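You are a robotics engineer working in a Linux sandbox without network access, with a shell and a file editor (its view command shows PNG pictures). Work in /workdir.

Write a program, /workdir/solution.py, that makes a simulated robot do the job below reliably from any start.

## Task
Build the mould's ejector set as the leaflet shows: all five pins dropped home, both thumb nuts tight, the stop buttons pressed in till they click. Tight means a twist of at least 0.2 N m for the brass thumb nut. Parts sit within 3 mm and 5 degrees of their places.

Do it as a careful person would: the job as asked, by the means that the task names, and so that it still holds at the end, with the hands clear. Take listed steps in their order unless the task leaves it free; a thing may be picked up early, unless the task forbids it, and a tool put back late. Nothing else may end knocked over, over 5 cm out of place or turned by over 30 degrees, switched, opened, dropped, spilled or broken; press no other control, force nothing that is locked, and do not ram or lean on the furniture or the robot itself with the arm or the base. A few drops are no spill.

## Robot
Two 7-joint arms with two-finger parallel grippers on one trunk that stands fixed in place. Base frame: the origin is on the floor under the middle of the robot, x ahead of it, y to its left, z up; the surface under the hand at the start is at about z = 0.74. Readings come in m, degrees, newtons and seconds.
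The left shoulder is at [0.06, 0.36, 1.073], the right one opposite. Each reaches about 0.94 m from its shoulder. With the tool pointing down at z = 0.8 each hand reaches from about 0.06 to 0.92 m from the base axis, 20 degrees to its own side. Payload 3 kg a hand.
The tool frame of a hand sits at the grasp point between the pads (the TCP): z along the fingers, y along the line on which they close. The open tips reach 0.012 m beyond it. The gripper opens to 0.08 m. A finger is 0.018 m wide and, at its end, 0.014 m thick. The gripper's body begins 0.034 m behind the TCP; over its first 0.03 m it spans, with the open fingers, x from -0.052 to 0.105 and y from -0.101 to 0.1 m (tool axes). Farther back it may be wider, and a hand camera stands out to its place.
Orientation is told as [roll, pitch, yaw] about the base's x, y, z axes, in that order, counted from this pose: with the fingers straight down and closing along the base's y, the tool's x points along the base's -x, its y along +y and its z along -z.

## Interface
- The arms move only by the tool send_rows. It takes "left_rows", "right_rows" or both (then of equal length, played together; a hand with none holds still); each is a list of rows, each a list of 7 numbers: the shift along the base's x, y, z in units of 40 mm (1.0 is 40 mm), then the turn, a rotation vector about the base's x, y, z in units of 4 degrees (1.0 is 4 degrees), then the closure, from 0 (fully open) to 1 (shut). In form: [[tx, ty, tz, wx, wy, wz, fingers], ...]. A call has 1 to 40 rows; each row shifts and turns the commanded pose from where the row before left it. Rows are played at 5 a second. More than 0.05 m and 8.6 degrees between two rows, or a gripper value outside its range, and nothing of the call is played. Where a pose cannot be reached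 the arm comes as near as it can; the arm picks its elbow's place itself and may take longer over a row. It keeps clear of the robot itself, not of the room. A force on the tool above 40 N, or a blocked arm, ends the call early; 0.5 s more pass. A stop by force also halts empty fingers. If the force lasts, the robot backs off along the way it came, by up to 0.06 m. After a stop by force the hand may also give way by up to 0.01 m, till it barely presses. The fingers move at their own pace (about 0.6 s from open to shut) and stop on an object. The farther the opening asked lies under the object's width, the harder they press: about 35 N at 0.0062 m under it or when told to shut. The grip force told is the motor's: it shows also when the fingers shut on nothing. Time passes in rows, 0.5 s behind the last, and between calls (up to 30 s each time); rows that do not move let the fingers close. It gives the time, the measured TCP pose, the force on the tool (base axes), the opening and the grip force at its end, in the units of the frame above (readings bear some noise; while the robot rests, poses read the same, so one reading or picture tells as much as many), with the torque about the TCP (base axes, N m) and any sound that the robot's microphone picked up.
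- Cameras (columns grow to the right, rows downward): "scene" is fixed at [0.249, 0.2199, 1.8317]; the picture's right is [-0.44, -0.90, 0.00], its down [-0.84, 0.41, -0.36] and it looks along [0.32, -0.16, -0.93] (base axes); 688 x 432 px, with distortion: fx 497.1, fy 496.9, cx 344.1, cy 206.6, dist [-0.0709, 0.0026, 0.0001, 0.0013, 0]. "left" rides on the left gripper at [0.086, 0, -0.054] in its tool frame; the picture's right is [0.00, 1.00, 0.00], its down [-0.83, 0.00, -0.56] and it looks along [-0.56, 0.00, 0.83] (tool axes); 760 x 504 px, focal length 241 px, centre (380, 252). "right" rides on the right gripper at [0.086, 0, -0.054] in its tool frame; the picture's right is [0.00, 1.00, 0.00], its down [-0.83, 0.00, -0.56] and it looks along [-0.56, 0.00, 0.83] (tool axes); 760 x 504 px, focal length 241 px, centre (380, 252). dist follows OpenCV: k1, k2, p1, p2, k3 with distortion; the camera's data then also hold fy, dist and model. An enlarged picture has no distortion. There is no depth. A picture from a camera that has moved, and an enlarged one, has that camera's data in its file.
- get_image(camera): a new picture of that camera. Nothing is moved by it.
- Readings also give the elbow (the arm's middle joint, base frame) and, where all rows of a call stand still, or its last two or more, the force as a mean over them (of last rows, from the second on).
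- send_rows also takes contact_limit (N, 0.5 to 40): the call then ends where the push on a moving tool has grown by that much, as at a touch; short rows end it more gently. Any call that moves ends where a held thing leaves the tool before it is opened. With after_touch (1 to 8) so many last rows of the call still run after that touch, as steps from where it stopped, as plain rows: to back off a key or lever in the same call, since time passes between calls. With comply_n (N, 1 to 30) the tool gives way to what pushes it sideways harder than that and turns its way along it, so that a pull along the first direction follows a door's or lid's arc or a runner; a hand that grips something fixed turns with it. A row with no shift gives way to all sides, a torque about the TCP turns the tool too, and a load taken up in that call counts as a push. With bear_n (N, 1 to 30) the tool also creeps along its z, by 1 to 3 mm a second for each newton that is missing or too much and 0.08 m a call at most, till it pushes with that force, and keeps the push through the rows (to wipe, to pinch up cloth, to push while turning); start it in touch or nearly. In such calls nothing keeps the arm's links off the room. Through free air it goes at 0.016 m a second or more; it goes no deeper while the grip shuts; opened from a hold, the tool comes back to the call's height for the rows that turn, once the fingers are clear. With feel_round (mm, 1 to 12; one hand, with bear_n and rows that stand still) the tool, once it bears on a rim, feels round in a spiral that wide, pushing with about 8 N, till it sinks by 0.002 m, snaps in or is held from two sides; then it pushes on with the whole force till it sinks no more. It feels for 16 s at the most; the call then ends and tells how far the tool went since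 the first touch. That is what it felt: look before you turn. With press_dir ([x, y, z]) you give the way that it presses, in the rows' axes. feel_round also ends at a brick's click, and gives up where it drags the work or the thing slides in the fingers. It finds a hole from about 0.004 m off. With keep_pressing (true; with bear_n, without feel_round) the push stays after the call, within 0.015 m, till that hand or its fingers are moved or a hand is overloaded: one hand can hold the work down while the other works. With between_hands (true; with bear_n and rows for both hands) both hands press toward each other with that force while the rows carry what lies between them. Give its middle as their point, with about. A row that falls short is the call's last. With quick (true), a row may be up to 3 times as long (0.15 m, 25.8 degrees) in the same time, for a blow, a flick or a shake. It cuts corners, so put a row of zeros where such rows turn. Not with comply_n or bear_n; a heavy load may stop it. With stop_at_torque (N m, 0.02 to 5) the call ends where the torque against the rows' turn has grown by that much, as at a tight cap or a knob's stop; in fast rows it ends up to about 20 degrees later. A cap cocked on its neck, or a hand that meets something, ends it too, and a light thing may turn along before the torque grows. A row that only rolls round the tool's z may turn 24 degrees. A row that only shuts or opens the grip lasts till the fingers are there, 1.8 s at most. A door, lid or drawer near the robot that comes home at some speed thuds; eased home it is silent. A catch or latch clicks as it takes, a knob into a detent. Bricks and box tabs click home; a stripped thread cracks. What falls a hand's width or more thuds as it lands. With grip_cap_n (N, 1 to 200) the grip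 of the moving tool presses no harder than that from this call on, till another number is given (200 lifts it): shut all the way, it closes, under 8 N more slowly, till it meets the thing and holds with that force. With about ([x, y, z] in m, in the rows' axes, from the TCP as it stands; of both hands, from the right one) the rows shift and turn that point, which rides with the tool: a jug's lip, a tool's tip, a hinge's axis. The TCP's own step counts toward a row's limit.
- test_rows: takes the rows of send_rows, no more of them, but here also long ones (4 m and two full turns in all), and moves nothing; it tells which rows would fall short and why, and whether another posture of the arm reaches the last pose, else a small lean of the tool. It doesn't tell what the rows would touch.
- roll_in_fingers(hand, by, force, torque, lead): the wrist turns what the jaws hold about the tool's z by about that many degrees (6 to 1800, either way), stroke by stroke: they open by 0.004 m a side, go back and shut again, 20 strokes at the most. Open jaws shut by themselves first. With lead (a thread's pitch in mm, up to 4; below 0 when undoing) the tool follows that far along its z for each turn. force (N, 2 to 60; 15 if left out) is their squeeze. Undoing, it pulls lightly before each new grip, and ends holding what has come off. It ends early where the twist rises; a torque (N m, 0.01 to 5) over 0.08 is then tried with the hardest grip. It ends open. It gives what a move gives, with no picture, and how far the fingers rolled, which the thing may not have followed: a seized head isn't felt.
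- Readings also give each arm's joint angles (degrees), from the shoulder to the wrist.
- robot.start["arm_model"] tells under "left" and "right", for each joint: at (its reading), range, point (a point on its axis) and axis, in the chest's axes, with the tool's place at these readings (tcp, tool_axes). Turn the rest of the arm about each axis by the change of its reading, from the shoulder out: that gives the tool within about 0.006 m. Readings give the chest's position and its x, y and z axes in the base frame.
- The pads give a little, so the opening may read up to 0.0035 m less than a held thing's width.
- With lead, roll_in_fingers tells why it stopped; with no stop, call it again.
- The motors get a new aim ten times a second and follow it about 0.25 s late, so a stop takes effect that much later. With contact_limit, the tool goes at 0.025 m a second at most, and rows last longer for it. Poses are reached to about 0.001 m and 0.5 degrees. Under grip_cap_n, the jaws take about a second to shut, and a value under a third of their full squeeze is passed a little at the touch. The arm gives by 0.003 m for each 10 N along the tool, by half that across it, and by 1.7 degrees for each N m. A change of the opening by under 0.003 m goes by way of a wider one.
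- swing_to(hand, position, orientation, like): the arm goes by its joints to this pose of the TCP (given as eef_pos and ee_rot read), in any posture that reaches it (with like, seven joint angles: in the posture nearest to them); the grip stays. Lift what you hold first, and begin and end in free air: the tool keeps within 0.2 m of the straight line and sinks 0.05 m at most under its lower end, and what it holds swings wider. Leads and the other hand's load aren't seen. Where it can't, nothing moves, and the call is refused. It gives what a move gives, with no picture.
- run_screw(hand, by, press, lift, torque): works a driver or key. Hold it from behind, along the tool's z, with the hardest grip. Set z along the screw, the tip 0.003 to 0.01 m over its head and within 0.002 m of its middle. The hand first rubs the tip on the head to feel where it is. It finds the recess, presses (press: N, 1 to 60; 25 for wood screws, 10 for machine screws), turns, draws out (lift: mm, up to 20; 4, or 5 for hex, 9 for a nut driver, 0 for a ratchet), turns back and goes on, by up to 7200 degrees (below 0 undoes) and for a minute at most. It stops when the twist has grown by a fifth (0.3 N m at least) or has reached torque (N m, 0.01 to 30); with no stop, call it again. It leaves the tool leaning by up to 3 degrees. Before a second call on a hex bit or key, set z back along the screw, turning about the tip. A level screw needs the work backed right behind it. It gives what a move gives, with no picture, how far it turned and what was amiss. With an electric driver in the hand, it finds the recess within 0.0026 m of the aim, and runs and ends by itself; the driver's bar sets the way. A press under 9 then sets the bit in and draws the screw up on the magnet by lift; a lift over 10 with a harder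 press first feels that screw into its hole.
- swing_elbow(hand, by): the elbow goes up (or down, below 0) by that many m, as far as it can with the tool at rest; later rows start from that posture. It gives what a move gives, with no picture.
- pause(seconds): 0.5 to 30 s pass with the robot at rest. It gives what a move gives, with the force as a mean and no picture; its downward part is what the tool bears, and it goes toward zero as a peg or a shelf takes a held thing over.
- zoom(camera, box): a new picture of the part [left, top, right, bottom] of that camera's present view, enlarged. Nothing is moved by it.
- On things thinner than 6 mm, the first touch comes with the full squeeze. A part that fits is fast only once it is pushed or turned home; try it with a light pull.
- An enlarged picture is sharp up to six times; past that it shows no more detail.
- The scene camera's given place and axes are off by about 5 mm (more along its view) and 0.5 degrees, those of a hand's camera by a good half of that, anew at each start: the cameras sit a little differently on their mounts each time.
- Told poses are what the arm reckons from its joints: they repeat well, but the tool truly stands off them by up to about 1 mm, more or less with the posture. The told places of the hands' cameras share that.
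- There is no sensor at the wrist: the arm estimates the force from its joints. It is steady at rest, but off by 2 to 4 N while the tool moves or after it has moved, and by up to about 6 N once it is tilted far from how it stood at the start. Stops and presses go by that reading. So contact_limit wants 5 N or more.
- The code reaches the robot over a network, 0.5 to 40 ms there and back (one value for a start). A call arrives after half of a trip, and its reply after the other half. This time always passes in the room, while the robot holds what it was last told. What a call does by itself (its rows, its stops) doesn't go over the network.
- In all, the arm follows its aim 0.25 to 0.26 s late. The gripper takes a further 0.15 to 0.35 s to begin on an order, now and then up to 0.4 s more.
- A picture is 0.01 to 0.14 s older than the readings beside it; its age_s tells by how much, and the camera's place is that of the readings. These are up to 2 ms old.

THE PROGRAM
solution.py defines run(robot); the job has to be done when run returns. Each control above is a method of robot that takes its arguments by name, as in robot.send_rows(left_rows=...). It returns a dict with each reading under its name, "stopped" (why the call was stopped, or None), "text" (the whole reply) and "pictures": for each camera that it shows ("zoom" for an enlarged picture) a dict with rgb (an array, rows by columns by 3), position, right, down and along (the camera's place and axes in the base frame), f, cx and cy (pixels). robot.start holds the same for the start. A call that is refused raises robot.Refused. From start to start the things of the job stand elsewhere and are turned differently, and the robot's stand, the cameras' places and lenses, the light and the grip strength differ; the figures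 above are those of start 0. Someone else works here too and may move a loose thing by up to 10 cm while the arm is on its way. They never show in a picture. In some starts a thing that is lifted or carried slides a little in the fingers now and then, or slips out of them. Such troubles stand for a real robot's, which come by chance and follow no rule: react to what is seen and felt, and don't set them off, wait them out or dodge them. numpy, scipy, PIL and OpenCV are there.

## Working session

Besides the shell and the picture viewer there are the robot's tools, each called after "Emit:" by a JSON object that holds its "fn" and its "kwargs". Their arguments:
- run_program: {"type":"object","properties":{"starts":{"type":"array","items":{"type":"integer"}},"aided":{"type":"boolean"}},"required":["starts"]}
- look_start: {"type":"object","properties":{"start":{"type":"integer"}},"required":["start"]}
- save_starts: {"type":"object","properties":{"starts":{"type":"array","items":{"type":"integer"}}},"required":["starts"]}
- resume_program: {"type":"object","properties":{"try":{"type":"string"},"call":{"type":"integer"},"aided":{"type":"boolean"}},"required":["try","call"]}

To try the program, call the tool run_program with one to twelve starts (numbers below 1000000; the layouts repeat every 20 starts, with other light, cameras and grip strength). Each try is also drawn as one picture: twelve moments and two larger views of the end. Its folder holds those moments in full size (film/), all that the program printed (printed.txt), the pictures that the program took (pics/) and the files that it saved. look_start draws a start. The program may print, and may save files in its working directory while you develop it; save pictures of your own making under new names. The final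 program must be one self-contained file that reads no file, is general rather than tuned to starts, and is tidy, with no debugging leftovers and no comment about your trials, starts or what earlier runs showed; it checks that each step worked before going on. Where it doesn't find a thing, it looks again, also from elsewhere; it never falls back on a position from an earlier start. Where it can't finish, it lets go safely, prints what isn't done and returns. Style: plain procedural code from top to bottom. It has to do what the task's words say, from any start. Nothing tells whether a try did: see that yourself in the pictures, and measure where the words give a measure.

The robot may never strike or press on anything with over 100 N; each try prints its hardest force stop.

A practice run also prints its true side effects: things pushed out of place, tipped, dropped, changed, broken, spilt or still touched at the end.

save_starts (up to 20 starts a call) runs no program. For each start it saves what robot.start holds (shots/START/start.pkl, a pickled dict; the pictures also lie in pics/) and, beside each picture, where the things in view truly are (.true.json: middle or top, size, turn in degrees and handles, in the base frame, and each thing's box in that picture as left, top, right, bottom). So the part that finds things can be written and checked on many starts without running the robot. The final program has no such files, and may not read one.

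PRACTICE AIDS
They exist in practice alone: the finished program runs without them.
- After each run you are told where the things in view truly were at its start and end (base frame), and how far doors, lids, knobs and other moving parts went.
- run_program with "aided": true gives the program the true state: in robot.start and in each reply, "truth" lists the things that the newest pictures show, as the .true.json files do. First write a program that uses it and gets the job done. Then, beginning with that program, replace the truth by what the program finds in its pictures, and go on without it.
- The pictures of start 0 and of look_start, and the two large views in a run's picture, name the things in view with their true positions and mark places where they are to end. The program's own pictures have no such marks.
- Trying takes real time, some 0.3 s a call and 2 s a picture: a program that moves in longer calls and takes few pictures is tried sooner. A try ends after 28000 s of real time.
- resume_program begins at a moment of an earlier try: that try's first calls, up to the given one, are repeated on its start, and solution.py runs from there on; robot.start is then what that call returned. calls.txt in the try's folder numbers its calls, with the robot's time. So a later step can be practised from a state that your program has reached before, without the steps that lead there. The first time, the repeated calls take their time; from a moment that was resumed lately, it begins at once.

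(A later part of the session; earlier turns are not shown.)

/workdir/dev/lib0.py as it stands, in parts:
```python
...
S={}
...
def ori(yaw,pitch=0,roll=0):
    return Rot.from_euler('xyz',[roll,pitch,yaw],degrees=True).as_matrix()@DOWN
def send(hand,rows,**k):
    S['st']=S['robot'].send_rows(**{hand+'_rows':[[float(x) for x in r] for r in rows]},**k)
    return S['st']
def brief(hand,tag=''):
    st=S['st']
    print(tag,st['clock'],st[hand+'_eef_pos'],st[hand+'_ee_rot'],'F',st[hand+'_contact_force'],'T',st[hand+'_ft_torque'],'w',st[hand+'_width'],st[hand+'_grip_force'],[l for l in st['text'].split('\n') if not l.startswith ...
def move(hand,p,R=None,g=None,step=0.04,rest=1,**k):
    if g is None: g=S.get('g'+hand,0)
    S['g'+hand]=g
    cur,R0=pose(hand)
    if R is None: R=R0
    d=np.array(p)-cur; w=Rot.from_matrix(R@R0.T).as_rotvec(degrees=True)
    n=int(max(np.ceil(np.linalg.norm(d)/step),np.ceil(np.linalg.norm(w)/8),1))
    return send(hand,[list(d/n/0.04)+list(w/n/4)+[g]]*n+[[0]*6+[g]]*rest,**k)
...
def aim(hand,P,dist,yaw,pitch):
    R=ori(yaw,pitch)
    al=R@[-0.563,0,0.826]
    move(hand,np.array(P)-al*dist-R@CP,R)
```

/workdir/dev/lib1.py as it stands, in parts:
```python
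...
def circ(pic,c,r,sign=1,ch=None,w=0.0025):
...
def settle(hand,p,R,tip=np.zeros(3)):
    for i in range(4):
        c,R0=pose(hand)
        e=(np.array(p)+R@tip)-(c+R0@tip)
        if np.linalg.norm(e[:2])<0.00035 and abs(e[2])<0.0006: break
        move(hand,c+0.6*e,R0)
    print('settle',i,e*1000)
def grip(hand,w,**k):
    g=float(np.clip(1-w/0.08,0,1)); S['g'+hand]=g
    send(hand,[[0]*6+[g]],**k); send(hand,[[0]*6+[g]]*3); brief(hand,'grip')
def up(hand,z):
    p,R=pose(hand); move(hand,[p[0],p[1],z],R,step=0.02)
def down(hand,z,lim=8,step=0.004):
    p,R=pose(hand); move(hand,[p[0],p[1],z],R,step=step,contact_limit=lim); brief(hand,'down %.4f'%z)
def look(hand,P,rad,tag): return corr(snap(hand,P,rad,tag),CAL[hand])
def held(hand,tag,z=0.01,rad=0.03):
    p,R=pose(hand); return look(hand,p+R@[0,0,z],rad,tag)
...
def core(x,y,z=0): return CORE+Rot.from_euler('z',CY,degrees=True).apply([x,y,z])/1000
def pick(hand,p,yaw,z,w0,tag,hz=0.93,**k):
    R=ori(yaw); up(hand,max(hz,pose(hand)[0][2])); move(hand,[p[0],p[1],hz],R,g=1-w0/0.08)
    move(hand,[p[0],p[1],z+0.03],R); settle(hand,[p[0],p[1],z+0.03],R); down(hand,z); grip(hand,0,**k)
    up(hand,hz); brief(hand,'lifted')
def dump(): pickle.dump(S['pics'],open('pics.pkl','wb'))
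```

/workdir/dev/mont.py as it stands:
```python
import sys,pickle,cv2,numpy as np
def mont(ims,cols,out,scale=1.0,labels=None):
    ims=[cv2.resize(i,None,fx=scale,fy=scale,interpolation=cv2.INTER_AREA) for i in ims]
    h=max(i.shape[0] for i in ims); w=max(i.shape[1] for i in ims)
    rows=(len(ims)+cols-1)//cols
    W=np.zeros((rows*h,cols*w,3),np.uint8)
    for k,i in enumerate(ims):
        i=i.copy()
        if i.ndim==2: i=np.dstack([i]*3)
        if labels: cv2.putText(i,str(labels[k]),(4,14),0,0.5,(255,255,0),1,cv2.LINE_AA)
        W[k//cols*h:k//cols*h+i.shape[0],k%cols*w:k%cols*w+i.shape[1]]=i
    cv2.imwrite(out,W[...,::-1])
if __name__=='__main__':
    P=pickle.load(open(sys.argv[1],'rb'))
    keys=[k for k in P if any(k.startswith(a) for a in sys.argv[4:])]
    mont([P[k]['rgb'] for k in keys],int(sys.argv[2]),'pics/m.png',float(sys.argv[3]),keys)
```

View /workdir/pics/m.png

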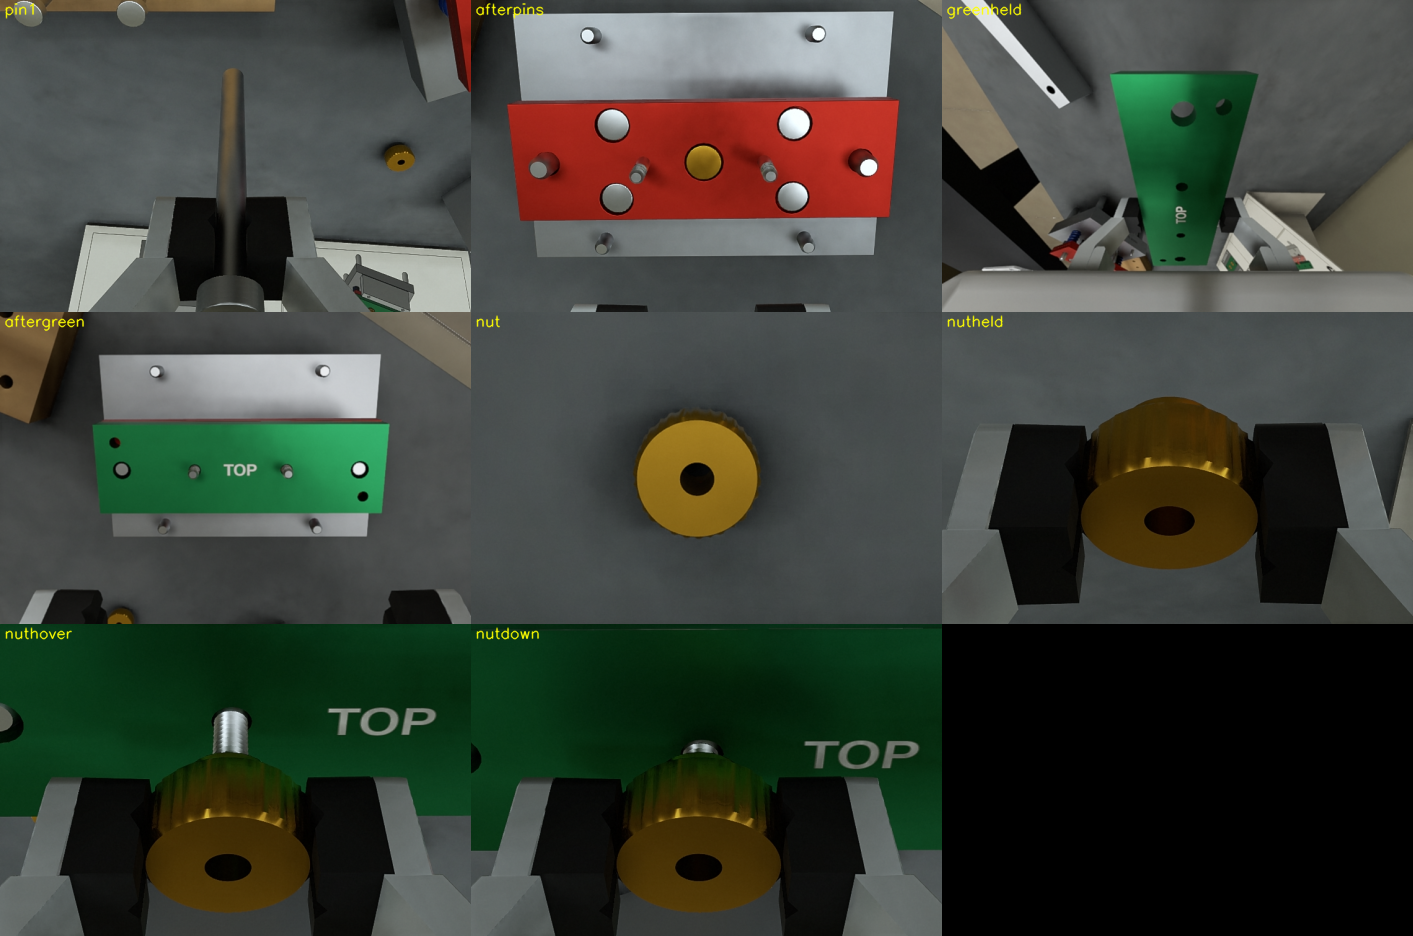

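Emit:
{"fn": "resume_program", "kwargs": {"try": "runs/012_start0", "call": 225}}

```text
start 0: the program ran to its end; ended at 472 s after 6 calls; force stops 0; side effects: none; picture: runs/013_start0/film.png
truly, at the start (base frame, m): mould core plate middle [0.511, 0.082, 0.803], turned 122.0 degrees; ejector pin middle [0.566, -0.092, 0.79], turned -81.0 degrees; ejector pin middle [0.573, -0.142, 0.79], turned -81.0 degrees; ejector pin middle [0.581, -0.191, 0.79], turned -81.0 degrees; ejector pin middle [0.588, -0.241, 0.79], turned -81.0 degrees; bronze sprue pin middle [0.518, -0.115, 0.79], turned -81.0 degrees; die spring middle [0.683, -0.048, 0.755], turned 60.0 degrees; spacer rail middle [0.503, 0.483, 0.771], turned -62.0 degrees; die spring middle [0.703, -0.101, 0.755], turned -18.0 degrees; spacer rail middle [0.715, 0.192, 0.771], turned -27.0 degrees; red retainer plate middle [0.498, 0.258, 0.757], turned -8.0 degrees; green back plate middle [0.682, 0.388, 0.746], turned 94.0 degrees; brass thumb nut middle [0.724, 0.082, 0.747], turned -55.0 degrees; black stop button middle [0.528, -0.179, 0.78], turned -81.0 degrees; brass thumb nut middle [0.666, -0.326, 0.747], turned -84.0 degrees; black stop button middle [0.536, -0.233, 0.78], turned -81.0 degrees
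truly, at the end (base frame, m): mould core plate middle [0.511, 0.082, 0.803], turned 122.0 degrees; ejector pin middle [0.475, 0.107, 0.811], turned -59.0 degrees; ejector pin middle [0.518, 0.04, 0.811], turned -59.0 degrees; ejector pin middle [0.504, 0.125, 0.811], turned -61.0 degrees; ejector pin middle [0.546, 0.058, 0.811], turned -58.0 degrees; bronze sprue pin middle [0.511, 0.082, 0.811], turned -148.0 degrees; spacer rail middle [0.503, 0.483, 0.771], turned -62.0 degrees; spacer rail middle [0.715, 0.192, 0.771], turned -27.0 degrees; red retainer plate middle [0.511, 0.082, 0.86], turned 122.0 degrees; green back plate middle [0.511, 0.082, 0.861], turned 122.0 degrees; brass thumb nut middle [0.724, 0.082, 0.747], turned -55.0 degrees; black stop button middle [0.528, -0.179, 0.78], turned -81.0 degrees; brass thumb nut middle [0.525, 0.059, 0.874], turned -69.0 degrees; black stop button middle [0.536, -0.233, 0.78], turned -81.0 degrees; pin block middle [0.553, -0.17, 0.76], turned -81.0 degrees; leaflet middle [0.96, 0.009, 0.873], turned -88.0 degrees
roll 369.9 [0.5255, 0.059, 0.8857] [-0.1, -0.3, -88.7] F [1.5, 0.2, -0.5] T [0.07, -0.05, -0.12] w 0.0382 0.1 ['fingers rolled: 1020.0', 'strokes: 7']
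['stopped', 'text', 'clock', 'chest position', 'chest axes', 'fingers rolled', 'strokes', 'pictures']
roll 433.5 [0.5255, 0.0593, 0.8839] [-0.6, 0.0, -88.8] F [1.7, -0.2, 0.9] T [0.11, -0.04, -0.1] w 0.0378 0.0 ['fingers rolled: 900.0', 'strokes: 6']
['stopped', 'text', 'clock', 'chest position', 'chest axes', 'fingers rolled', 'strokes', 'pictures']
roll 471.6 [0.5252, 0.0596, 0.883] [0.3, 0.6, -24.5] F [1.6, -1.4, 0.6] T [0.07, 0.01, -0.25] w 0.0374 0.1 ['fingers rolled: 287.0', 'strokes: 4', 'stopped: the twist at the wrist rose to the torque asked for']
['stopped', 'text', 'clock', 'chest position', 'chest axes', 'fingers rolled', 'strokes', 'pictures']
```

```bash
cd /workdir; cat dev/lib0.py dev/lib1.py > solution.py; cat >> solution.py <<'EOF'
def run(robot):
    S['robot']=robot; S['st']=robot.start
    h='right'
    S['st']=robot.pause(seconds=1); brief(h,'open')
    grip(h,0,grip_cap_n=200); S['st']=robot.pause(seconds=1); brief(h,'shut')
    for i in range(10):
        send(h,[[0,0,0,0,0,-0.25,1]]+[[0]*6+[1]]*4); st=S['st']; print('tighten',st['right_ee_rot'][2],st['right_ft_torque'][2],st['stopped'])
        if st['right_ft_torque'][2]>0.3: break
    for i in range(14):
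        send(h,[[0,0,0,0,0,0.25,1]]+[[0]*6+[1]]*4); st=S['st']; print('undo',st['right_ee_rot'][2],st['right_ft_torque'][2],st['stopped'])
    S['st']=robot.roll_in_fingers(hand=h,by=360,force=15,torque=0.4,lead=1.0); brief(h,'roll'); S['gright']=0.5
    up(h,0.95)
    move(h,[0.55,-0.2,0.95],ori(0))
    for i,(p,x,y) in enumerate((([0.528,-0.179],73,-16.5),([0.536,-0.233],-73,16.5))):
        K=[p[0],p[1],0.789]
        aim(h,K,0.18,0,15); c,er=circ(look(h,K,0.025,f'btn{i}'),K,0.008,1); print(c*1000,er)
        pick(h,c,0,0.791,0.03,'b',hz=0.93); held(h,f'btnheld{i}',0.008,0.02)
        R=ori(CY-180 if i else CY); t=core(x,y,54+2+20)
        move(h,t+[0,0,0.025],R); move(h,t,R); settle(h,t,R); held(h,f'btnhover{i}',0.015,0.02)
        down(h,0.877,8,0.002); held(h,f'btndown{i}',0.015,0.02)
        down(h,0.872,20,0.002)
        if 'click' not in S['st']['text']: down(h,0.868,32,0.002)
        held(h,f'btnpress{i}',0.015,0.02)
        grip(h,0.028); up(h,0.93); move(h,[0.55,-0.1,0.95],ori(30))
    aim(h,core(0,0,52),0.22,32,0); look(h,core(0,0,52),0.08,'afterbtn')
    move(h,[0.5,-0.3,1.05],ori(0))
    h='left'
    pick(h,[0.5028,0.4825],-61.8,0.800,0.04,'r',hz=0.96,grip_cap_n=200); robot.pause(seconds=1); held(h,'railheld',0.03,0.11)
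    R=ori(CY-180); t=core(0,55,14+3+60)
    move(h,t+[0,0,0.07],R); move(h,t,R); settle(h,t,R); held(h,'railhover',0.03,0.11)
    down(h,0.868); grip(h,0.025); up(h,0.96)
    aim(h,core(0,0,52),0.25,32,20); look(h,core(0,0,52),0.09,'afterrail')
    dump()
EOF
```

```text
(no output)
```

Emit:
{"fn": "resume_program", "kwargs": {"try": "runs/013_start0", "call": 231}}

```text
start 0: the program ran to its end; ended at 655 s after 115 calls; force stops 4, the hardest at 48 N; side effects: none; picture: runs/014_start0/film.png
truly, at the start (base frame, m): mould core plate middle [0.511, 0.082, 0.803], turned 122.0 degrees; ejector pin middle [0.566, -0.092, 0.79], turned -81.0 degrees; ejector pin middle [0.573, -0.142, 0.79], turned -81.0 degrees; ejector pin middle [0.581, -0.191, 0.79], turned -81.0 degrees; ejector pin middle [0.588, -0.241, 0.79], turned -81.0 degrees; bronze sprue pin middle [0.518, -0.115, 0.79], turned -81.0 degrees; die spring middle [0.683, -0.048, 0.755], turned 60.0 degrees; spacer rail middle [0.503, 0.483, 0.771], turned -62.0 degrees; die spring middle [0.703, -0.101, 0.755], turned -18.0 degrees; spacer rail middle [0.715, 0.192, 0.771], turned -27.0 degrees; red retainer plate middle [0.498, 0.258, 0.757], turned -8.0 degrees; green back plate middle [0.682, 0.388, 0.746], turned 94.0 degrees; brass thumb nut middle [0.724, 0.082, 0.747], turned -55.0 degrees; black stop button middle [0.528, -0.179, 0.78], turned -81.0 degrees; brass thumb nut middle [0.666, -0.326, 0.747], turned -84.0 degrees; black stop button middle [0.536, -0.233, 0.78], turned -81.0 degrees
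truly, at the end (base frame, m): mould core plate middle [0.511, 0.082, 0.803], turned 122.0 degrees; die spring middle [0.548, 0.023, 0.828], turned 83.0 degrees; spacer rail middle [0.465, 0.053, 0.844], turned -58.0 degrees; die spring middle [0.474, 0.142, 0.828], turned 9.0 degrees; spacer rail middle [0.715, 0.192, 0.771], turned -27.0 degrees; red retainer plate middle [0.511, 0.083, 0.86], turned 122.0 degrees; green back plate middle [0.511, 0.083, 0.861], turned 122.0 degrees; brass thumb nut middle [0.724, 0.082, 0.747], turned -55.0 degrees; black stop button middle [0.489, 0.15, 0.872], turned 30.0 degrees; brass thumb nut middle [0.526, 0.06, 0.874], turned -69.0 degrees; black stop button middle [0.539, -0.233, 0.78], turned -81.0 degrees; pin block middle [0.554, -0.17, 0.76], turned -81.0 degrees
-0.2329, 0.7924] [0.0, -0.1, 0.0] F [-0.8, 0.0, 3.6] T [-0.16, 0.1, -0.04] w 0.0299 0.0 ['stops so far: 1, the hardest at 40 N']
grip 598.9 [0.5373, -0.233, 0.7922] [0.0, 0.0, 0.0] F [1.1, -0.1, 1.6] T [-0.11, 0.1, -0.21] w 0.0148 35.0 ['stops so far: 3, the hardest at 40 N', 'stopped in row 1 (right hand): the force on the tool passed its limit at 40 N (the readings are from after the stop); the commanded pose is now the measured one']
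lifted 600.0 [0.5375, -0.2338, 0.8171] [0.1, -0.2, -0.1] F [0.8, 0.7, 0.9] T [-0.11, 0.03, -0.19] w 0.0 27.0 ['stops so far: 3, the hardest at 40 N', 'stopped in row 3 (right hand): the held thing left the tool; the commanded pose is now the measured one']
settle 2 [ 0.04 -0.23 -0.4 ]
down 0.8770 607.2 [0.5368, 0.0121, 0.8792] [0.1, 0.1, -57.8] F [-0.8, -0.8, 6.0] T [-0.11, -0.05, -0.29] w 0.0 27.1 ['stops so far: 3, the hardest at 40 N']
down 0.8720 608.7 [0.5372, 0.0122, 0.8792] [0.1, 0.1, -57.6] F [-4.9, -4.7, 20.0] T [-0.19, 0.02, -0.2] w 0.0 27.2 ['stops so far: 3, the hardest at 40 N']
down 0.8680 610.5 [0.5391, 0.0125, 0.8793] [0.4, 0.0, -57.5] F [0.6, -0.9, 3.4] T [-0.15, -0.05, -0.14] w 0.0 27.4 ['stops so far: 4, the hardest at 48 N', 'stopped in row 7 (right hand): the force on the tool passed its limit at 48 N (the readings are from after the stop); the commanded pose is now the measured one']
grip 613.6 [0.5391, 0.0124, 0.8794] [0.5, 0.1, -57.6] F [1.0, -0.6, -0.7] T [-0.04, -0.08, -0.14] w 0.0281 0.1 ['stops so far: 4, the hardest at 48 N']
settle 3 [-0.3  0.4  0.4]
down 0.8000 633.5 [0.5024, 0.483, 0.8007] [0.1, -0.3, -61.8] F [0.9, -1.3, 2.5] T [0.0, 0.03, -0.1] w 0.04 0.1 ['stops so far: 4, the hardest at 48 N']
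grip 635.7 [0.5024, 0.483, 0.8008] [0.0, -0.4, -61.8] F [-0.6, -0.2, 4.6] T [-0.09, 0.14, 0.05] w 0.018 34.9 ['stops so far: 4, the hardest at 48 N']
lifted 638.0 [0.5018, 0.4829, 0.9593] [0.0, -0.3, -61.7] F [-0.1, -0.4, -4.0] T [-0.18, 0.18, 0.03] w 0.018 35.0 ['stops so far: 4, the hardest at 48 N']
settle 2 [ 0.29 -0.11 -0.4 ]
down 0.8680 647.5 [0.4649, 0.0528, 0.8737] [-0.2, -0.4, -57.8] F [-0.6, -0.5, -0.1] T [-0.06, -0.13, -0.13] w 0.018 34.9 ['stops so far: 4, the hardest at 48 N', "stopped in row 7 (left hand): the force on the tool changed by as much as was asked; the commanded pose now lies on the row's line, as far along as the tool got"]
grip 650.0 [0.4649, 0.0528, 0.8737] [-0.2, -0.3, -57.8] F [-0.1, -1.3, 3.3] T [0.08, 0.0, -0.15] w 0.0248 0.2 ['stops so far: 4, the hardest at 48 N']
```

```bash
cd /workdir; sed "s/'stops so far[^']*',\?//; s/the commanded pose.*//" runs/014_start0/printed.txt | cut -c1-220 | head -44; python3 dev/mont.py runs/014_start0/pics.pkl 4 0.6 btn0 btn1 btnheld0 btnhover0 btndown0 btnpress0 after rail
```

```text
open 473.1 [0.5249, 0.0595, 0.8829] [0.3, 0.6, -24.5] F [1.7, -1.6, 0.5] T [0.09, 0.02, -0.26] w 0.0374 0.0 []
grip 475.4 [0.525, 0.0595, 0.8829] [0.3, 0.6, -24.5] F [1.5, -1.4, 0.7] T [0.07, -0.01, -0.23] w 0.0238 35.2 []
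shut 476.9 [0.525, 0.0595, 0.8829] [0.3, 0.6, -24.5] F [1.6, -1.2, 0.5] T [0.12, 0.01, -0.24] w 0.0238 35.0 []
tighten -25.4 -0.13 None
tighten -26.4 -0.08 None
tighten -27.2 -0.06 None
tighten -28.5 0.02 None
tighten -29.2 0.0 None
tighten -30.1 -0.09 None
tighten -31.3 -0.03 None
tighten -32.2 0.0 None
tighten -33.4 0.02 None
tighten -34.1 0.08 None
undo -33.7 -0.21 None
undo -32.9 -0.21 None
undo -32.0 -0.22 None
undo -31.0 -0.32 None
undo -29.7 -0.25 None
undo -28.9 -0.31 None
undo -28.0 -0.26 None
undo -26.9 -0.42 None
undo -26.1 -0.28 None
undo -24.9 -0.31 None
undo -23.9 -0.27 None
undo -22.9 -0.28 None
undo -22.0 -0.19 None
undo -20.8 -0.23 None
roll 544.8 [0.5258, 0.0591, 0.8823] [0.4, 0.7, -20.8] F [0.7, -0.3, -0.1] T [-0.08, 0.12, -0.38] w 0.0382 0.1 ['fingers rolled: 360.0', 'strokes: 3']
[ 528.46 -179.17  789.  ] 0.0328363657959678
settle 3 [ 0.16  0.43 -0.2 ]
down 0.7910 559.3 [0.5289, -0.1784, 0.7925] [0.0, 0.0, 0.0] F [-1.7, -1.2, 4.1] T [-0.04, 0.0, -0.03] w 0.0295 0.1 []
grip 561.8 [0.5287, -0.1793, 0.7928] [0.1, -0.1, 0.2] F [0.1, 0.3, -0.3] T [-0.09, -0.1, -0.19] w 0.0148 34.5 []
lifted 563.9 [0.5292, -0.1795, 0.9289] [0.1, -0.1, 0.2] F [0.9, 0.6, 0.4] T [-0.03, 0.04, -0.27] w 0.0148 35.4 []
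settle 3 [-0.52 -0.45  0.  ]
down 0.8770 573.9 [0.4863, 0.1537, 0.8882] [0.1, 0.0, 122.2] F [1.9, 0.0, 1.5] T [0.1, 0.13, -0.12] w 0.0148 34.8 [ "stopped in row 5 (right hand): the force on the tool changed by as much as was asked; 
down 0.8720 576.1 [0.4868, 0.1541, 0.8881] [-0.3, -0.2, 122.3] F [2.1, 0.5, 2.1] T [0.09, 0.15, -0.08] w 0.0148 35.2 [ "stopped in row 8 (right hand): the force on the tool changed by as much as was asked; 
down 0.8680 578.9 [0.4881, 0.155, 0.8853] [-0.4, -0.2, 122.3] F [1.5, -1.0, 2.7] T [0.07, 0.05, -0.09] w 0.0151 35.2 [ "stopped in row 12 (right hand): the force on the tool changed by as much as was asked; 
grip 581.5 [0.4882, 0.1551, 0.8853] [-0.5, -0.2, 122.3] F [1.1, -0.2, 0.5] T [-0.02, -0.01, -0.11] w 0.0281 0.0 []
[ 537.19 -233.14  789.  ] 0.036474522959866265
settle 3 [-0.31 -0.04  0.1 ]
down 0.7910 597.0 [0.5376, -0.2329, 0.7924] [0.0, -0.1, 0.0] F [-0.8, 0.0, 3.6] T [-0.16, 0.1, -0.04] w 0.0299 0.0 []
grip 598.9 [0.5373, -0.233, 0.7922] [0.0, 0.0, 0.0] F [1.1, -0.1, 1.6] T [-0.11, 0.1, -0.21] w 0.0148 35.0 [ 'stopped in row 1 (right hand): the force on the tool passed its limit at 40 N (the readings are from after the
lifted 600.0 [0.5375, -0.2338, 0.8171] [0.1, -0.2, -0.1] F [0.8, 0.7, 0.9] T [-0.11, 0.03, -0.19] w 0.0 27.0 [ 'stopped in row 3 (right hand): the held thing left the tool; 
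settle 2 [ 0.04 -0.23 -0.4 ]
```

View /workdir/pics/m.png

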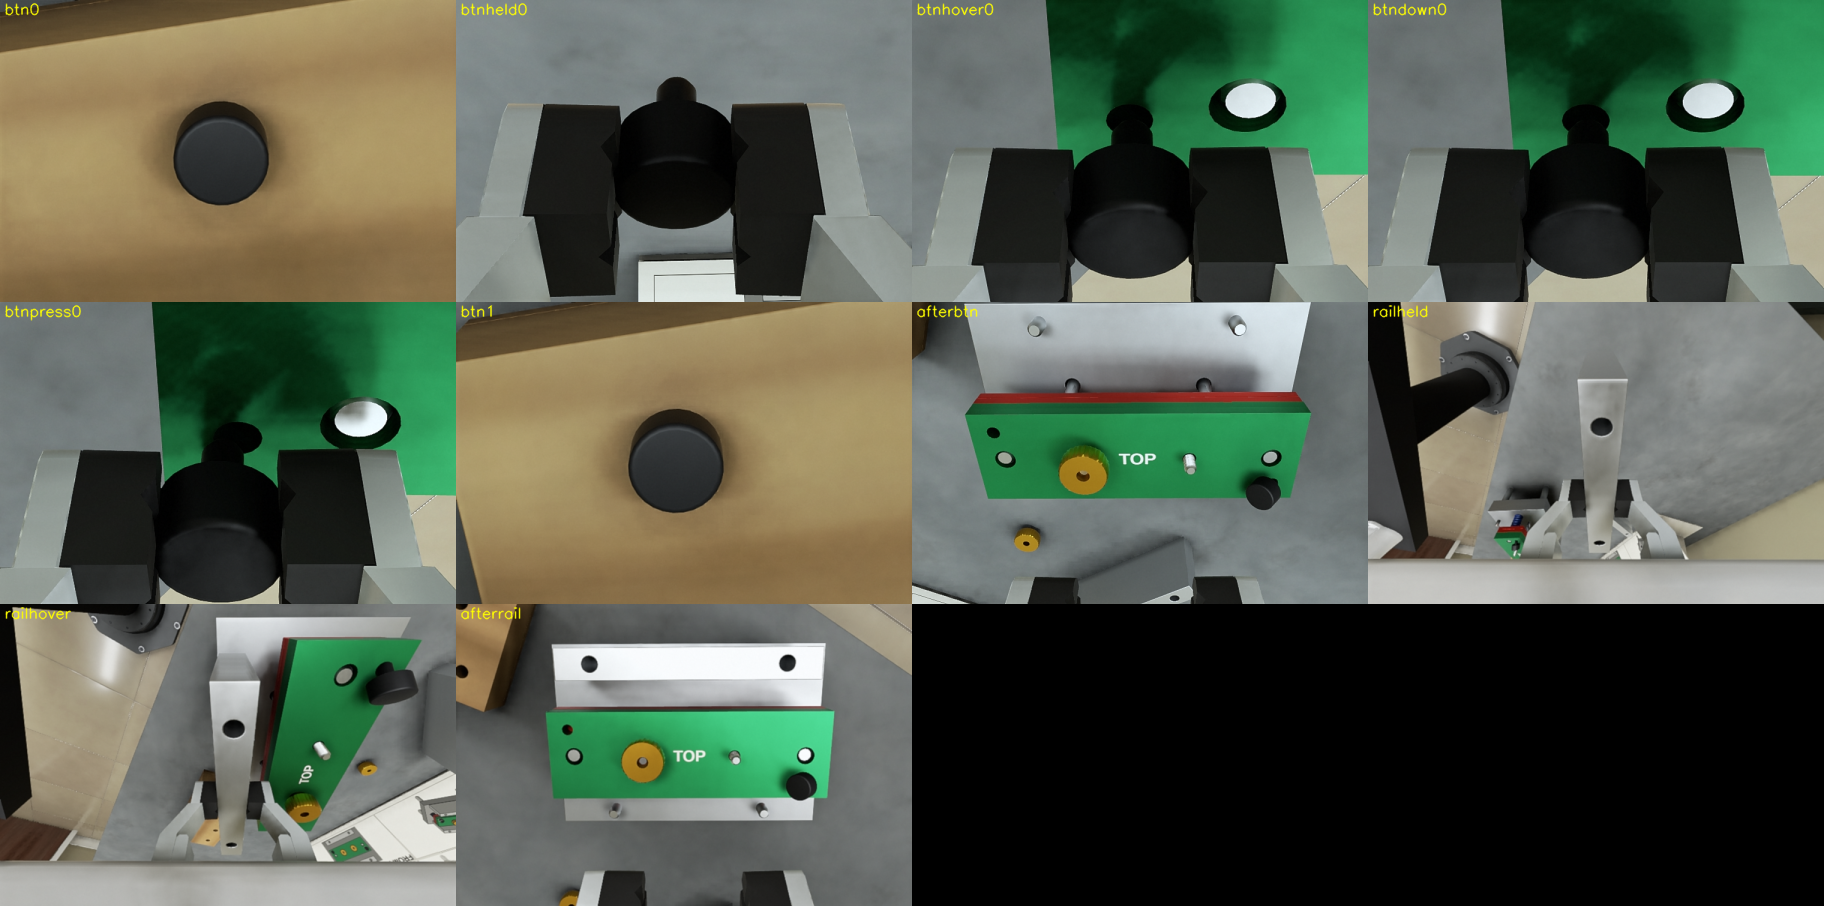

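```bash
cd /workdir; cat dev/lib0.py dev/lib1.py > solution.py; cat >> solution.py <<'EOF'
def run(robot):
    S['robot']=robot; S['st']=robot.start
    h='right'
    def nut():
        T=robot.get_image(camera='right')['truth']
        return [(t['yaw'],t['centre'][2]) if 'nut' in t['name'] else t['yaw'] for t in T if t['centre'][2]>0.8 and t['name'][:3] in ('bra','gre','mou')]
    def turn(d,g,tag):
        send(h,[[0,0,0,0,0,d/8,g]]*2+[[0]*6+[g]]*4); st=S['st']; print(tag,st['right_ee_rot'][2],st['right_ft_torque'][2],st['right_width'],st['right_grip_force'],nut() if g==1 else '',[l for l in st['text'].split('\n') if not l.startswith(('left','right','clock','chest'))])
    for d in (-5,-5,-5,5,5,5,-5): turn(d,0.55,'free')
    grip(h,0,grip_cap_n=200); print(nut())
    for i in range(10): turn(-5,1,'tighten')
    for i in range(10): turn(5,1,'undo')
EOF
```

```text
(no output)
```

Emit:
{"fn": "resume_program", "kwargs": {"try": "runs/013_start0", "call": 231, "aided": true}}

```text
start 0: the program ran to its end; ended at 521 s after 50 calls; force stops 0; side effects: mould nut1 is still touched; picture: runs/015_start0/film.png
truly, at the start (base frame, m): mould core plate middle [0.511, 0.082, 0.803], turned 122.0 degrees; ejector pin middle [0.566, -0.092, 0.79], turned -81.0 degrees; ejector pin middle [0.573, -0.142, 0.79], turned -81.0 degrees; ejector pin middle [0.581, -0.191, 0.79], turned -81.0 degrees; ejector pin middle [0.588, -0.241, 0.79], turned -81.0 degrees; bronze sprue pin middle [0.518, -0.115, 0.79], turned -81.0 degrees; die spring middle [0.683, -0.048, 0.755], turned 60.0 degrees; spacer rail middle [0.503, 0.483, 0.771], turned -62.0 degrees; die spring middle [0.703, -0.101, 0.755], turned -18.0 degrees; spacer rail middle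 [0.715, 0.192, 0.771], turned -27.0 degrees; red retainer plate middle [0.498, 0.258, 0.757], turned -8.0 degrees; green back plate middle [0.682, 0.388, 0.746], turned 94.0 degrees; brass thumb nut middle [0.724, 0.082, 0.747], turned -55.0 degrees; black stop button middle [0.528, -0.179, 0.78], turned -81.0 degrees; brass thumb nut middle [0.666, -0.326, 0.747], turned -84.0 degrees; black stop button middle [0.536, -0.233, 0.78], turned -81.0 degrees
truly, at the end (base frame, m): mould core plate middle [0.511, 0.082, 0.803], turned 122.0 degrees; spacer rail middle [0.503, 0.483, 0.771], turned -62.0 degrees; die spring middle [0.474, 0.142, 0.828], turned 9.0 degrees; spacer rail middle [0.715, 0.192, 0.771], turned -27.0 degrees; red retainer plate middle [0.511, 0.082, 0.86], turned 122.0 degrees; green back plate middle [0.511, 0.082, 0.861], turned 123.0 degrees; brass thumb nut middle [0.724, 0.082, 0.747], turned -55.0 degrees; black stop button middle [0.528, -0.179, 0.78], turned -81.0 degrees; brass thumb nut middle [0.526, 0.059, 0.874], turned -47.0 degrees; black stop button middle [0.536, -0.233, 0.78], turned -81.0 degrees; pin block middle [0.553, -0.17, 0.76], turned -81.0 degrees; leaflet middle [0.96, 0.009, 0.873], turned -88.0 degrees
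free -29.7 -0.22 0.0356 0.1  []
free -34.7 -0.22 0.0356 0.1  []
free -39.6 -0.03 0.0356 0.0  []
free -34.7 -0.07 0.0356 0.1  []
free -29.8 -0.14 0.0356 0.0  []
free -24.7 -0.14 0.0356 0.1  []
free -29.7 -0.16 0.0356 0.1  []
grip 485.9 [0.5248, 0.0597, 0.8832] [0.3, 0.6, -29.7] F [1.4, 0.0, 0.2] T [0.04, -0.06, -0.19] w 0.0238 35.8 []
[122.0, 122.0, (-70.0, 0.874)]
tighten -34.3 0.17 0.0238 35.2 [122.0, 122.0, (-74.0, 0.874)] []
tighten -39.1 0.12 0.0238 34.8 [122.0, 122.0, (-78.0, 0.874)] []
tighten -44.2 0.08 0.0241 35.0 [122.0, 122.0, (-78.0, 0.874)] []
tighten -49.4 -0.08 0.0241 35.0 [122.0, 122.0, (-78.0, 0.874)] []
tighten -54.3 -0.07 0.0241 34.4 [122.0, 122.0, (-79.0, 0.874)] []
tighten -59.5 -0.11 0.0238 35.1 [122.0, 122.0, (-79.0, 0.874)] []
tighten -64.2 -0.05 0.0238 35.2 [122.0, 122.0, (-79.0, 0.874)] []
tighten -69.2 0.15 0.0238 35.4 [122.0, 122.0, (-80.0, 0.874)] []
tighten -74.2 0.14 0.0238 34.6 [122.0, 122.0, (-81.0, 0.874)] []
tighten -79.2 0.17 0.0241 35.0 [122.0, 122.0, (-81.0, 0.874)] []
undo -75.0 -0.18 0.0241 35.1 [122.0, 122.0, (-81.0, 0.874)] []
undo -69.9 -0.21 0.0238 34.9 [122.0, 122.0, (-80.0, 0.874)] []
undo -64.9 -0.24 0.0238 35.2 [122.0, 122.0, (-80.0, 0.874)] []
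undo -60.0 -0.24 0.0238 35.1 [122.0, 123.0, (-77.0, 0.874)] []
undo -54.9 -0.1 0.0238 34.5 [122.0, 123.0, (-72.0, 0.874)] []
undo -49.7 -0.19 0.0238 34.9 [122.0, 123.0, (-67.0, 0.874)] []
undo -44.8 -0.13 0.0238 34.4 [122.0, 123.0, (-62.0, 0.874)] []
undo -39.7 -0.06 0.0238 34.6 [122.0, 123.0, (-57.0, 0.874)] []
undo -34.8 0.0 0.0238 34.8 [122.0, 123.0, (-52.0, 0.874)] []
undo -29.6 -0.2 0.0238 35.0 [122.0, 123.0, (-47.0, 0.874)] []
```

```bash
cd /workdir; cat dev/lib0.py dev/lib1.py > solution.py; cat >> solution.py <<'EOF'
def run(robot):
    S['robot']=robot; S['st']=robot.start
    h='right'
    def nut():
        T=robot.get_image(camera='right')['truth']
        return [t['yaw'] for t in T if t['centre'][2]>0.8 and t['name'][:3] in ('bra',)]
    def turn(d,g,tag,step=2,**k):
        n=int(abs(d)/step)
        send(h,[[0,0,0,0,0,d/n/4,g]]*n,**k); st=S['st']; print(tag,k,st['right_ee_rot'][2],st['right_ft_torque'][2],st['right_width'],nut() if g==1 else '',[l[:110] for l in st['text'].split('\n') if not l.startswith(('left','right','clock','chest'))])
    turn(60,0.55,'free',step=6)
    for t in (0.05,0.1,0.15): turn(-10,0.55,'free',stop_at_torque=t)
    grip(h,0,grip_cap_n=200); print(nut())
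    turn(60,1,'undo')
    turn(-10,1,'t')
    for t in (0.1,0.1,0.15,0.2,0.25,0.3,0.35,0.4,0.5): 
        turn(-30,1,'tighten',stop_at_torque=t)
    grip(h,0.036); turn(120,0.55,'free',step=6); grip(h,0)
    for t in (0.3,0.4,0.5): 
        turn(-40,1,'fast',step=8,stop_at_torque=t)
    grip(h,0.036); turn(30,0.55,'free',step=6); grip(h,0)
    for t in (0.1,0.15,0.2,0.25,0.3): 
        turn(14,1,'undo',stop_at_torque=t)
    for t in (0.25,0.3,0.4,0.5):
        S['st']=robot.roll_in_fingers(hand=h,by=300,force=15,torque=t,lead=1.0); brief(h,'roll'); print(nut())
        grip(h,0); turn(40,1,'undo')
EOF
```

```text
(no output)
```

Emit:
{"fn": "resume_program", "kwargs": {"try": "runs/013_start0", "call": 231, "aided": true}}

```text
start 0: the program ran to its end; ended at 682 s after 79 calls; force stops 0; side effects: mould nut1 is still touched; picture: runs/016_start0/film.png
truly, at the start (base frame, m): mould core plate middle [0.511, 0.082, 0.803], turned 122.0 degrees; ejector pin middle [0.566, -0.092, 0.79], turned -81.0 degrees; ejector pin middle [0.573, -0.142, 0.79], turned -81.0 degrees; ejector pin middle [0.581, -0.191, 0.79], turned -81.0 degrees; ejector pin middle [0.588, -0.241, 0.79], turned -81.0 degrees; bronze sprue pin middle [0.518, -0.115, 0.79], turned -81.0 degrees; die spring middle [0.683, -0.048, 0.755], turned 60.0 degrees; spacer rail middle [0.503, 0.483, 0.771], turned -62.0 degrees; die spring middle [0.703, -0.101, 0.755], turned -18.0 degrees; spacer rail middle [0.715, 0.192, 0.771], turned -27.0 degrees; red retainer plate middle [0.498, 0.258, 0.757], turned -8.0 degrees; green back plate middle [0.682, 0.388, 0.746], turned 94.0 degrees; brass thumb nut middle [0.724, 0.082, 0.747], turned -55.0 degrees; black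 stop button middle [0.528, -0.179, 0.78], turned -81.0 degrees; brass thumb nut middle [0.666, -0.326, 0.747], turned -84.0 degrees; black stop button middle [0.536, -0.233, 0.78], turned -81.0 degrees
truly, at the end (base frame, m): mould core plate middle [0.511, 0.082, 0.803], turned 122.0 degrees; ejector pin middle [0.475, 0.107, 0.811], turned -57.0 degrees; ejector pin middle [0.519, 0.039, 0.811], turned -57.0 degrees; spacer rail middle [0.503, 0.483, 0.771], turned -62.0 degrees; die spring middle [0.474, 0.142, 0.828], turned 9.0 degrees; spacer rail middle [0.715, 0.192, 0.771], turned -27.0 degrees; red retainer plate middle [0.511, 0.082, 0.86], turned 122.0 degrees; green back plate middle [0.511, 0.082, 0.861], turned 123.0 degrees; brass thumb nut middle [0.724, 0.082, 0.747], turned -55.0 degrees; black stop button middle [0.528, -0.179, 0.78], turned -81.0 degrees; brass thumb nut middle [0.526, 0.059, 0.874], turned -56.0 degrees; black stop button middle [0.536, -0.233, 0.78], turned -81.0 degrees; pin block middle [0.553, -0.17, 0.76], turned -81.0 degrees; leaflet middle [0.96, 0.009, 0.873], turned -88.0 degrees
op_at_torque': 0.4} -51.3 0.1 0.0241 [-84.0] []
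fast {'stop_at_torque': 0.5} -91.7 -0.18 0.0238 [-84.0] []
grip 529.8 [0.5252, 0.0593, 0.8835] [0.1, 0.3, -91.7] F [2.3, -0.4, -0.2] T [-0.02, 0.26, -0.26] w 0.036 0.1 []
free {} -61.6 -0.14 0.036  []
grip 533.6 [0.5253, 0.0592, 0.8837] [0.2, 0.2, -61.6] F [2.2, 0.2, -0.3] T [-0.09, 0.17, -0.14] w 0.0238 35.0 []
undo {'stop_at_torque': 0.1} -61.1 0.03 0.0238 [-84.0] ['stopped in row 2 (right hand): the torque grew by the amount asked; the commanded pose is now the measured one']
undo {'stop_at_torque': 0.15} -60.9 0.02 0.0238 [-84.0] ['stopped in row 2 (right hand): the torque grew by the amount asked; the commanded pose is now the measured one']
undo {'stop_at_torque': 0.2} -60.3 0.04 0.0238 [-83.0] ['stopped in row 2 (right hand): the torque grew by the amount asked; the commanded pose is now the measured one']
undo {'stop_at_torque': 0.25} -59.7 0.09 0.0241 [-84.0] ['stopped in row 2 (right hand): the torque grew by the amount asked; the commanded pose is now the measured one']
undo {'stop_at_torque': 0.3} -58.3 -0.01 0.0241 [-83.0] ['stopped in row 3 (right hand): the torque grew by the amount asked; the commanded pose is now the measured one']
roll 568.4 [0.5255, 0.0594, 0.8842] [0.1, -0.2, 1.0] F [0.7, -0.4, -0.7] T [-0.12, -0.07, -0.14] w 0.0385 0.0 ['fingers rolled: 300.0', 'strokes: 3']
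[-84.0]
grip 570.7 [0.5255, 0.0594, 0.8842] [0.1, -0.2, 1.0] F [0.6, -0.5, -0.4] T [-0.06, -0.03, -0.14] w 0.0241 35.3 []
undo {} 41.0 -0.32 0.0238 [-67.0] []
roll 597.1 [0.5253, 0.0592, 0.8839] [0.2, 0.5, -78.4] F [1.3, 0.3, 0.1] T [-0.22, 0.08, -0.16] w 0.0382 0.0 ['fingers rolled: 300.0', 'strokes: 3']
[-70.0]
grip 599.4 [0.5255, 0.0594, 0.8842] [0.0, 0.1, -78.4] F [2.0, 0.6, 1.0] T [-0.23, 0.05, -0.13] w 0.0238 35.5 []
undo {} -38.6 -0.25 0.0238 [-30.0] []
roll 633.0 [0.5248, 0.0587, 0.8841] [0.0, 0.2, 21.8] F [2.4, 0.8, -1.1] T [0.0, 0.25, -0.29] w 0.0385 0.1 ['fingers rolled: 300.0', 'strokes: 3']
[-68.0]
grip 635.3 [0.5248, 0.0587, 0.8841] [0.0, 0.2, 21.8] F [2.3, 0.7, -1.2] T [-0.01, 0.21, -0.3] w 0.0241 34.4 []
undo {} 62.0 -0.16 0.0241 [-28.0] []
roll 675.1 [0.5252, 0.0588, 0.8842] [0.1, 0.4, 11.7] F [1.4, 1.2, -0.4] T [-0.01, 0.04, -0.3] w 0.0382 0.0 ['fingers rolled: 188.0', 'strokes: 5', 'stopped: the twist at the wrist rose to the torque asked for']
[-80.0]
grip 677.3 [0.5252, 0.0588, 0.8842] [0.1, 0.4, 11.7] F [1.0, 1.3, -0.3] T [-0.01, 0.04, -0.23] w 0.0241 34.9 []
undo {} 51.7 -0.22 0.0238 [-56.0] []
```

```bash
cd /workdir; cut -c1-260 runs/016_start0/printed.txt | head -22
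```

```text
free {} 35.5 -0.21 0.0356  []
free {'stop_at_torque': 0.05} 25.6 -0.06 0.0356  []
free {'stop_at_torque': 0.1} 15.4 -0.06 0.0356  []
free {'stop_at_torque': 0.15} 5.5 -0.12 0.0356  []
grip 480.9 [0.5251, 0.0598, 0.8832] [0.2, 0.4, 5.5] F [0.4, -0.2, -0.8] T [0.03, 0.05, -0.13] w 0.0238 35.0 []
[-69.0]
undo {} 65.2 -0.26 0.0238 [-10.0] []
t {} 55.3 -0.09 0.0238 [-20.0] []
tighten {'stop_at_torque': 0.1} 25.6 -0.11 0.0238 [-49.0] []
tighten {'stop_at_torque': 0.1} 11.8 -0.17 0.0238 [-63.0] ['stopped in row 9 (right hand): the torque grew by the amount asked; the commanded pose is now the measured one']
tighten {'stop_at_torque': 0.15} 9.8 -0.25 0.0238 [-65.0] ['stopped in row 3 (right hand): the torque grew by the amount asked; the commanded pose is now the measured one']
tighten {'stop_at_torque': 0.2} 0.3 -0.14 0.0238 [-73.0] ['stopped in row 6 (right hand): the torque grew by the amount asked; the commanded pose is now the measured one']
tighten {'stop_at_torque': 0.25} -1.5 -0.27 0.0238 [-75.0] ['stopped in row 3 (right hand): the torque grew by the amount asked; the commanded pose is now the measured one']
tighten {'stop_at_torque': 0.3} -8.1 -0.19 0.0238 [-80.0] ['stopped in row 5 (right hand): the torque grew by the amount asked; the commanded pose is now the measured one']
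tighten {'stop_at_torque': 0.35} -37.4 0.2 0.0238 [-81.0] []
tighten {'stop_at_torque': 0.4} -67.6 0.23 0.0238 [-82.0] []
tighten {'stop_at_torque': 0.5} -97.9 -0.04 0.0238 [-83.0] []
grip 515.3 [0.5246, 0.06, 0.8832] [0.0, 0.2, -97.9] F [1.1, 0.9, -0.1] T [-0.34, -0.05, -0.22] w 0.0356 0.1 []
free {} 22.0 -0.35 0.0356  []
grip 522.1 [0.5251, 0.0593, 0.8832] [0.1, 0.2, 21.9] F [1.7, -0.3, -0.4] T [-0.02, 0.05, -0.27] w 0.0238 35.1 []
fast {'stop_at_torque': 0.3} -11.6 -0.12 0.0238 [-83.0] ['stopped in row 5 (right hand): the torque grew by the amount asked; the commanded pose is now the measured one']
fast {'stop_at_torque': 0.4} -51.3 0.1 0.0241 [-84.0] []
```

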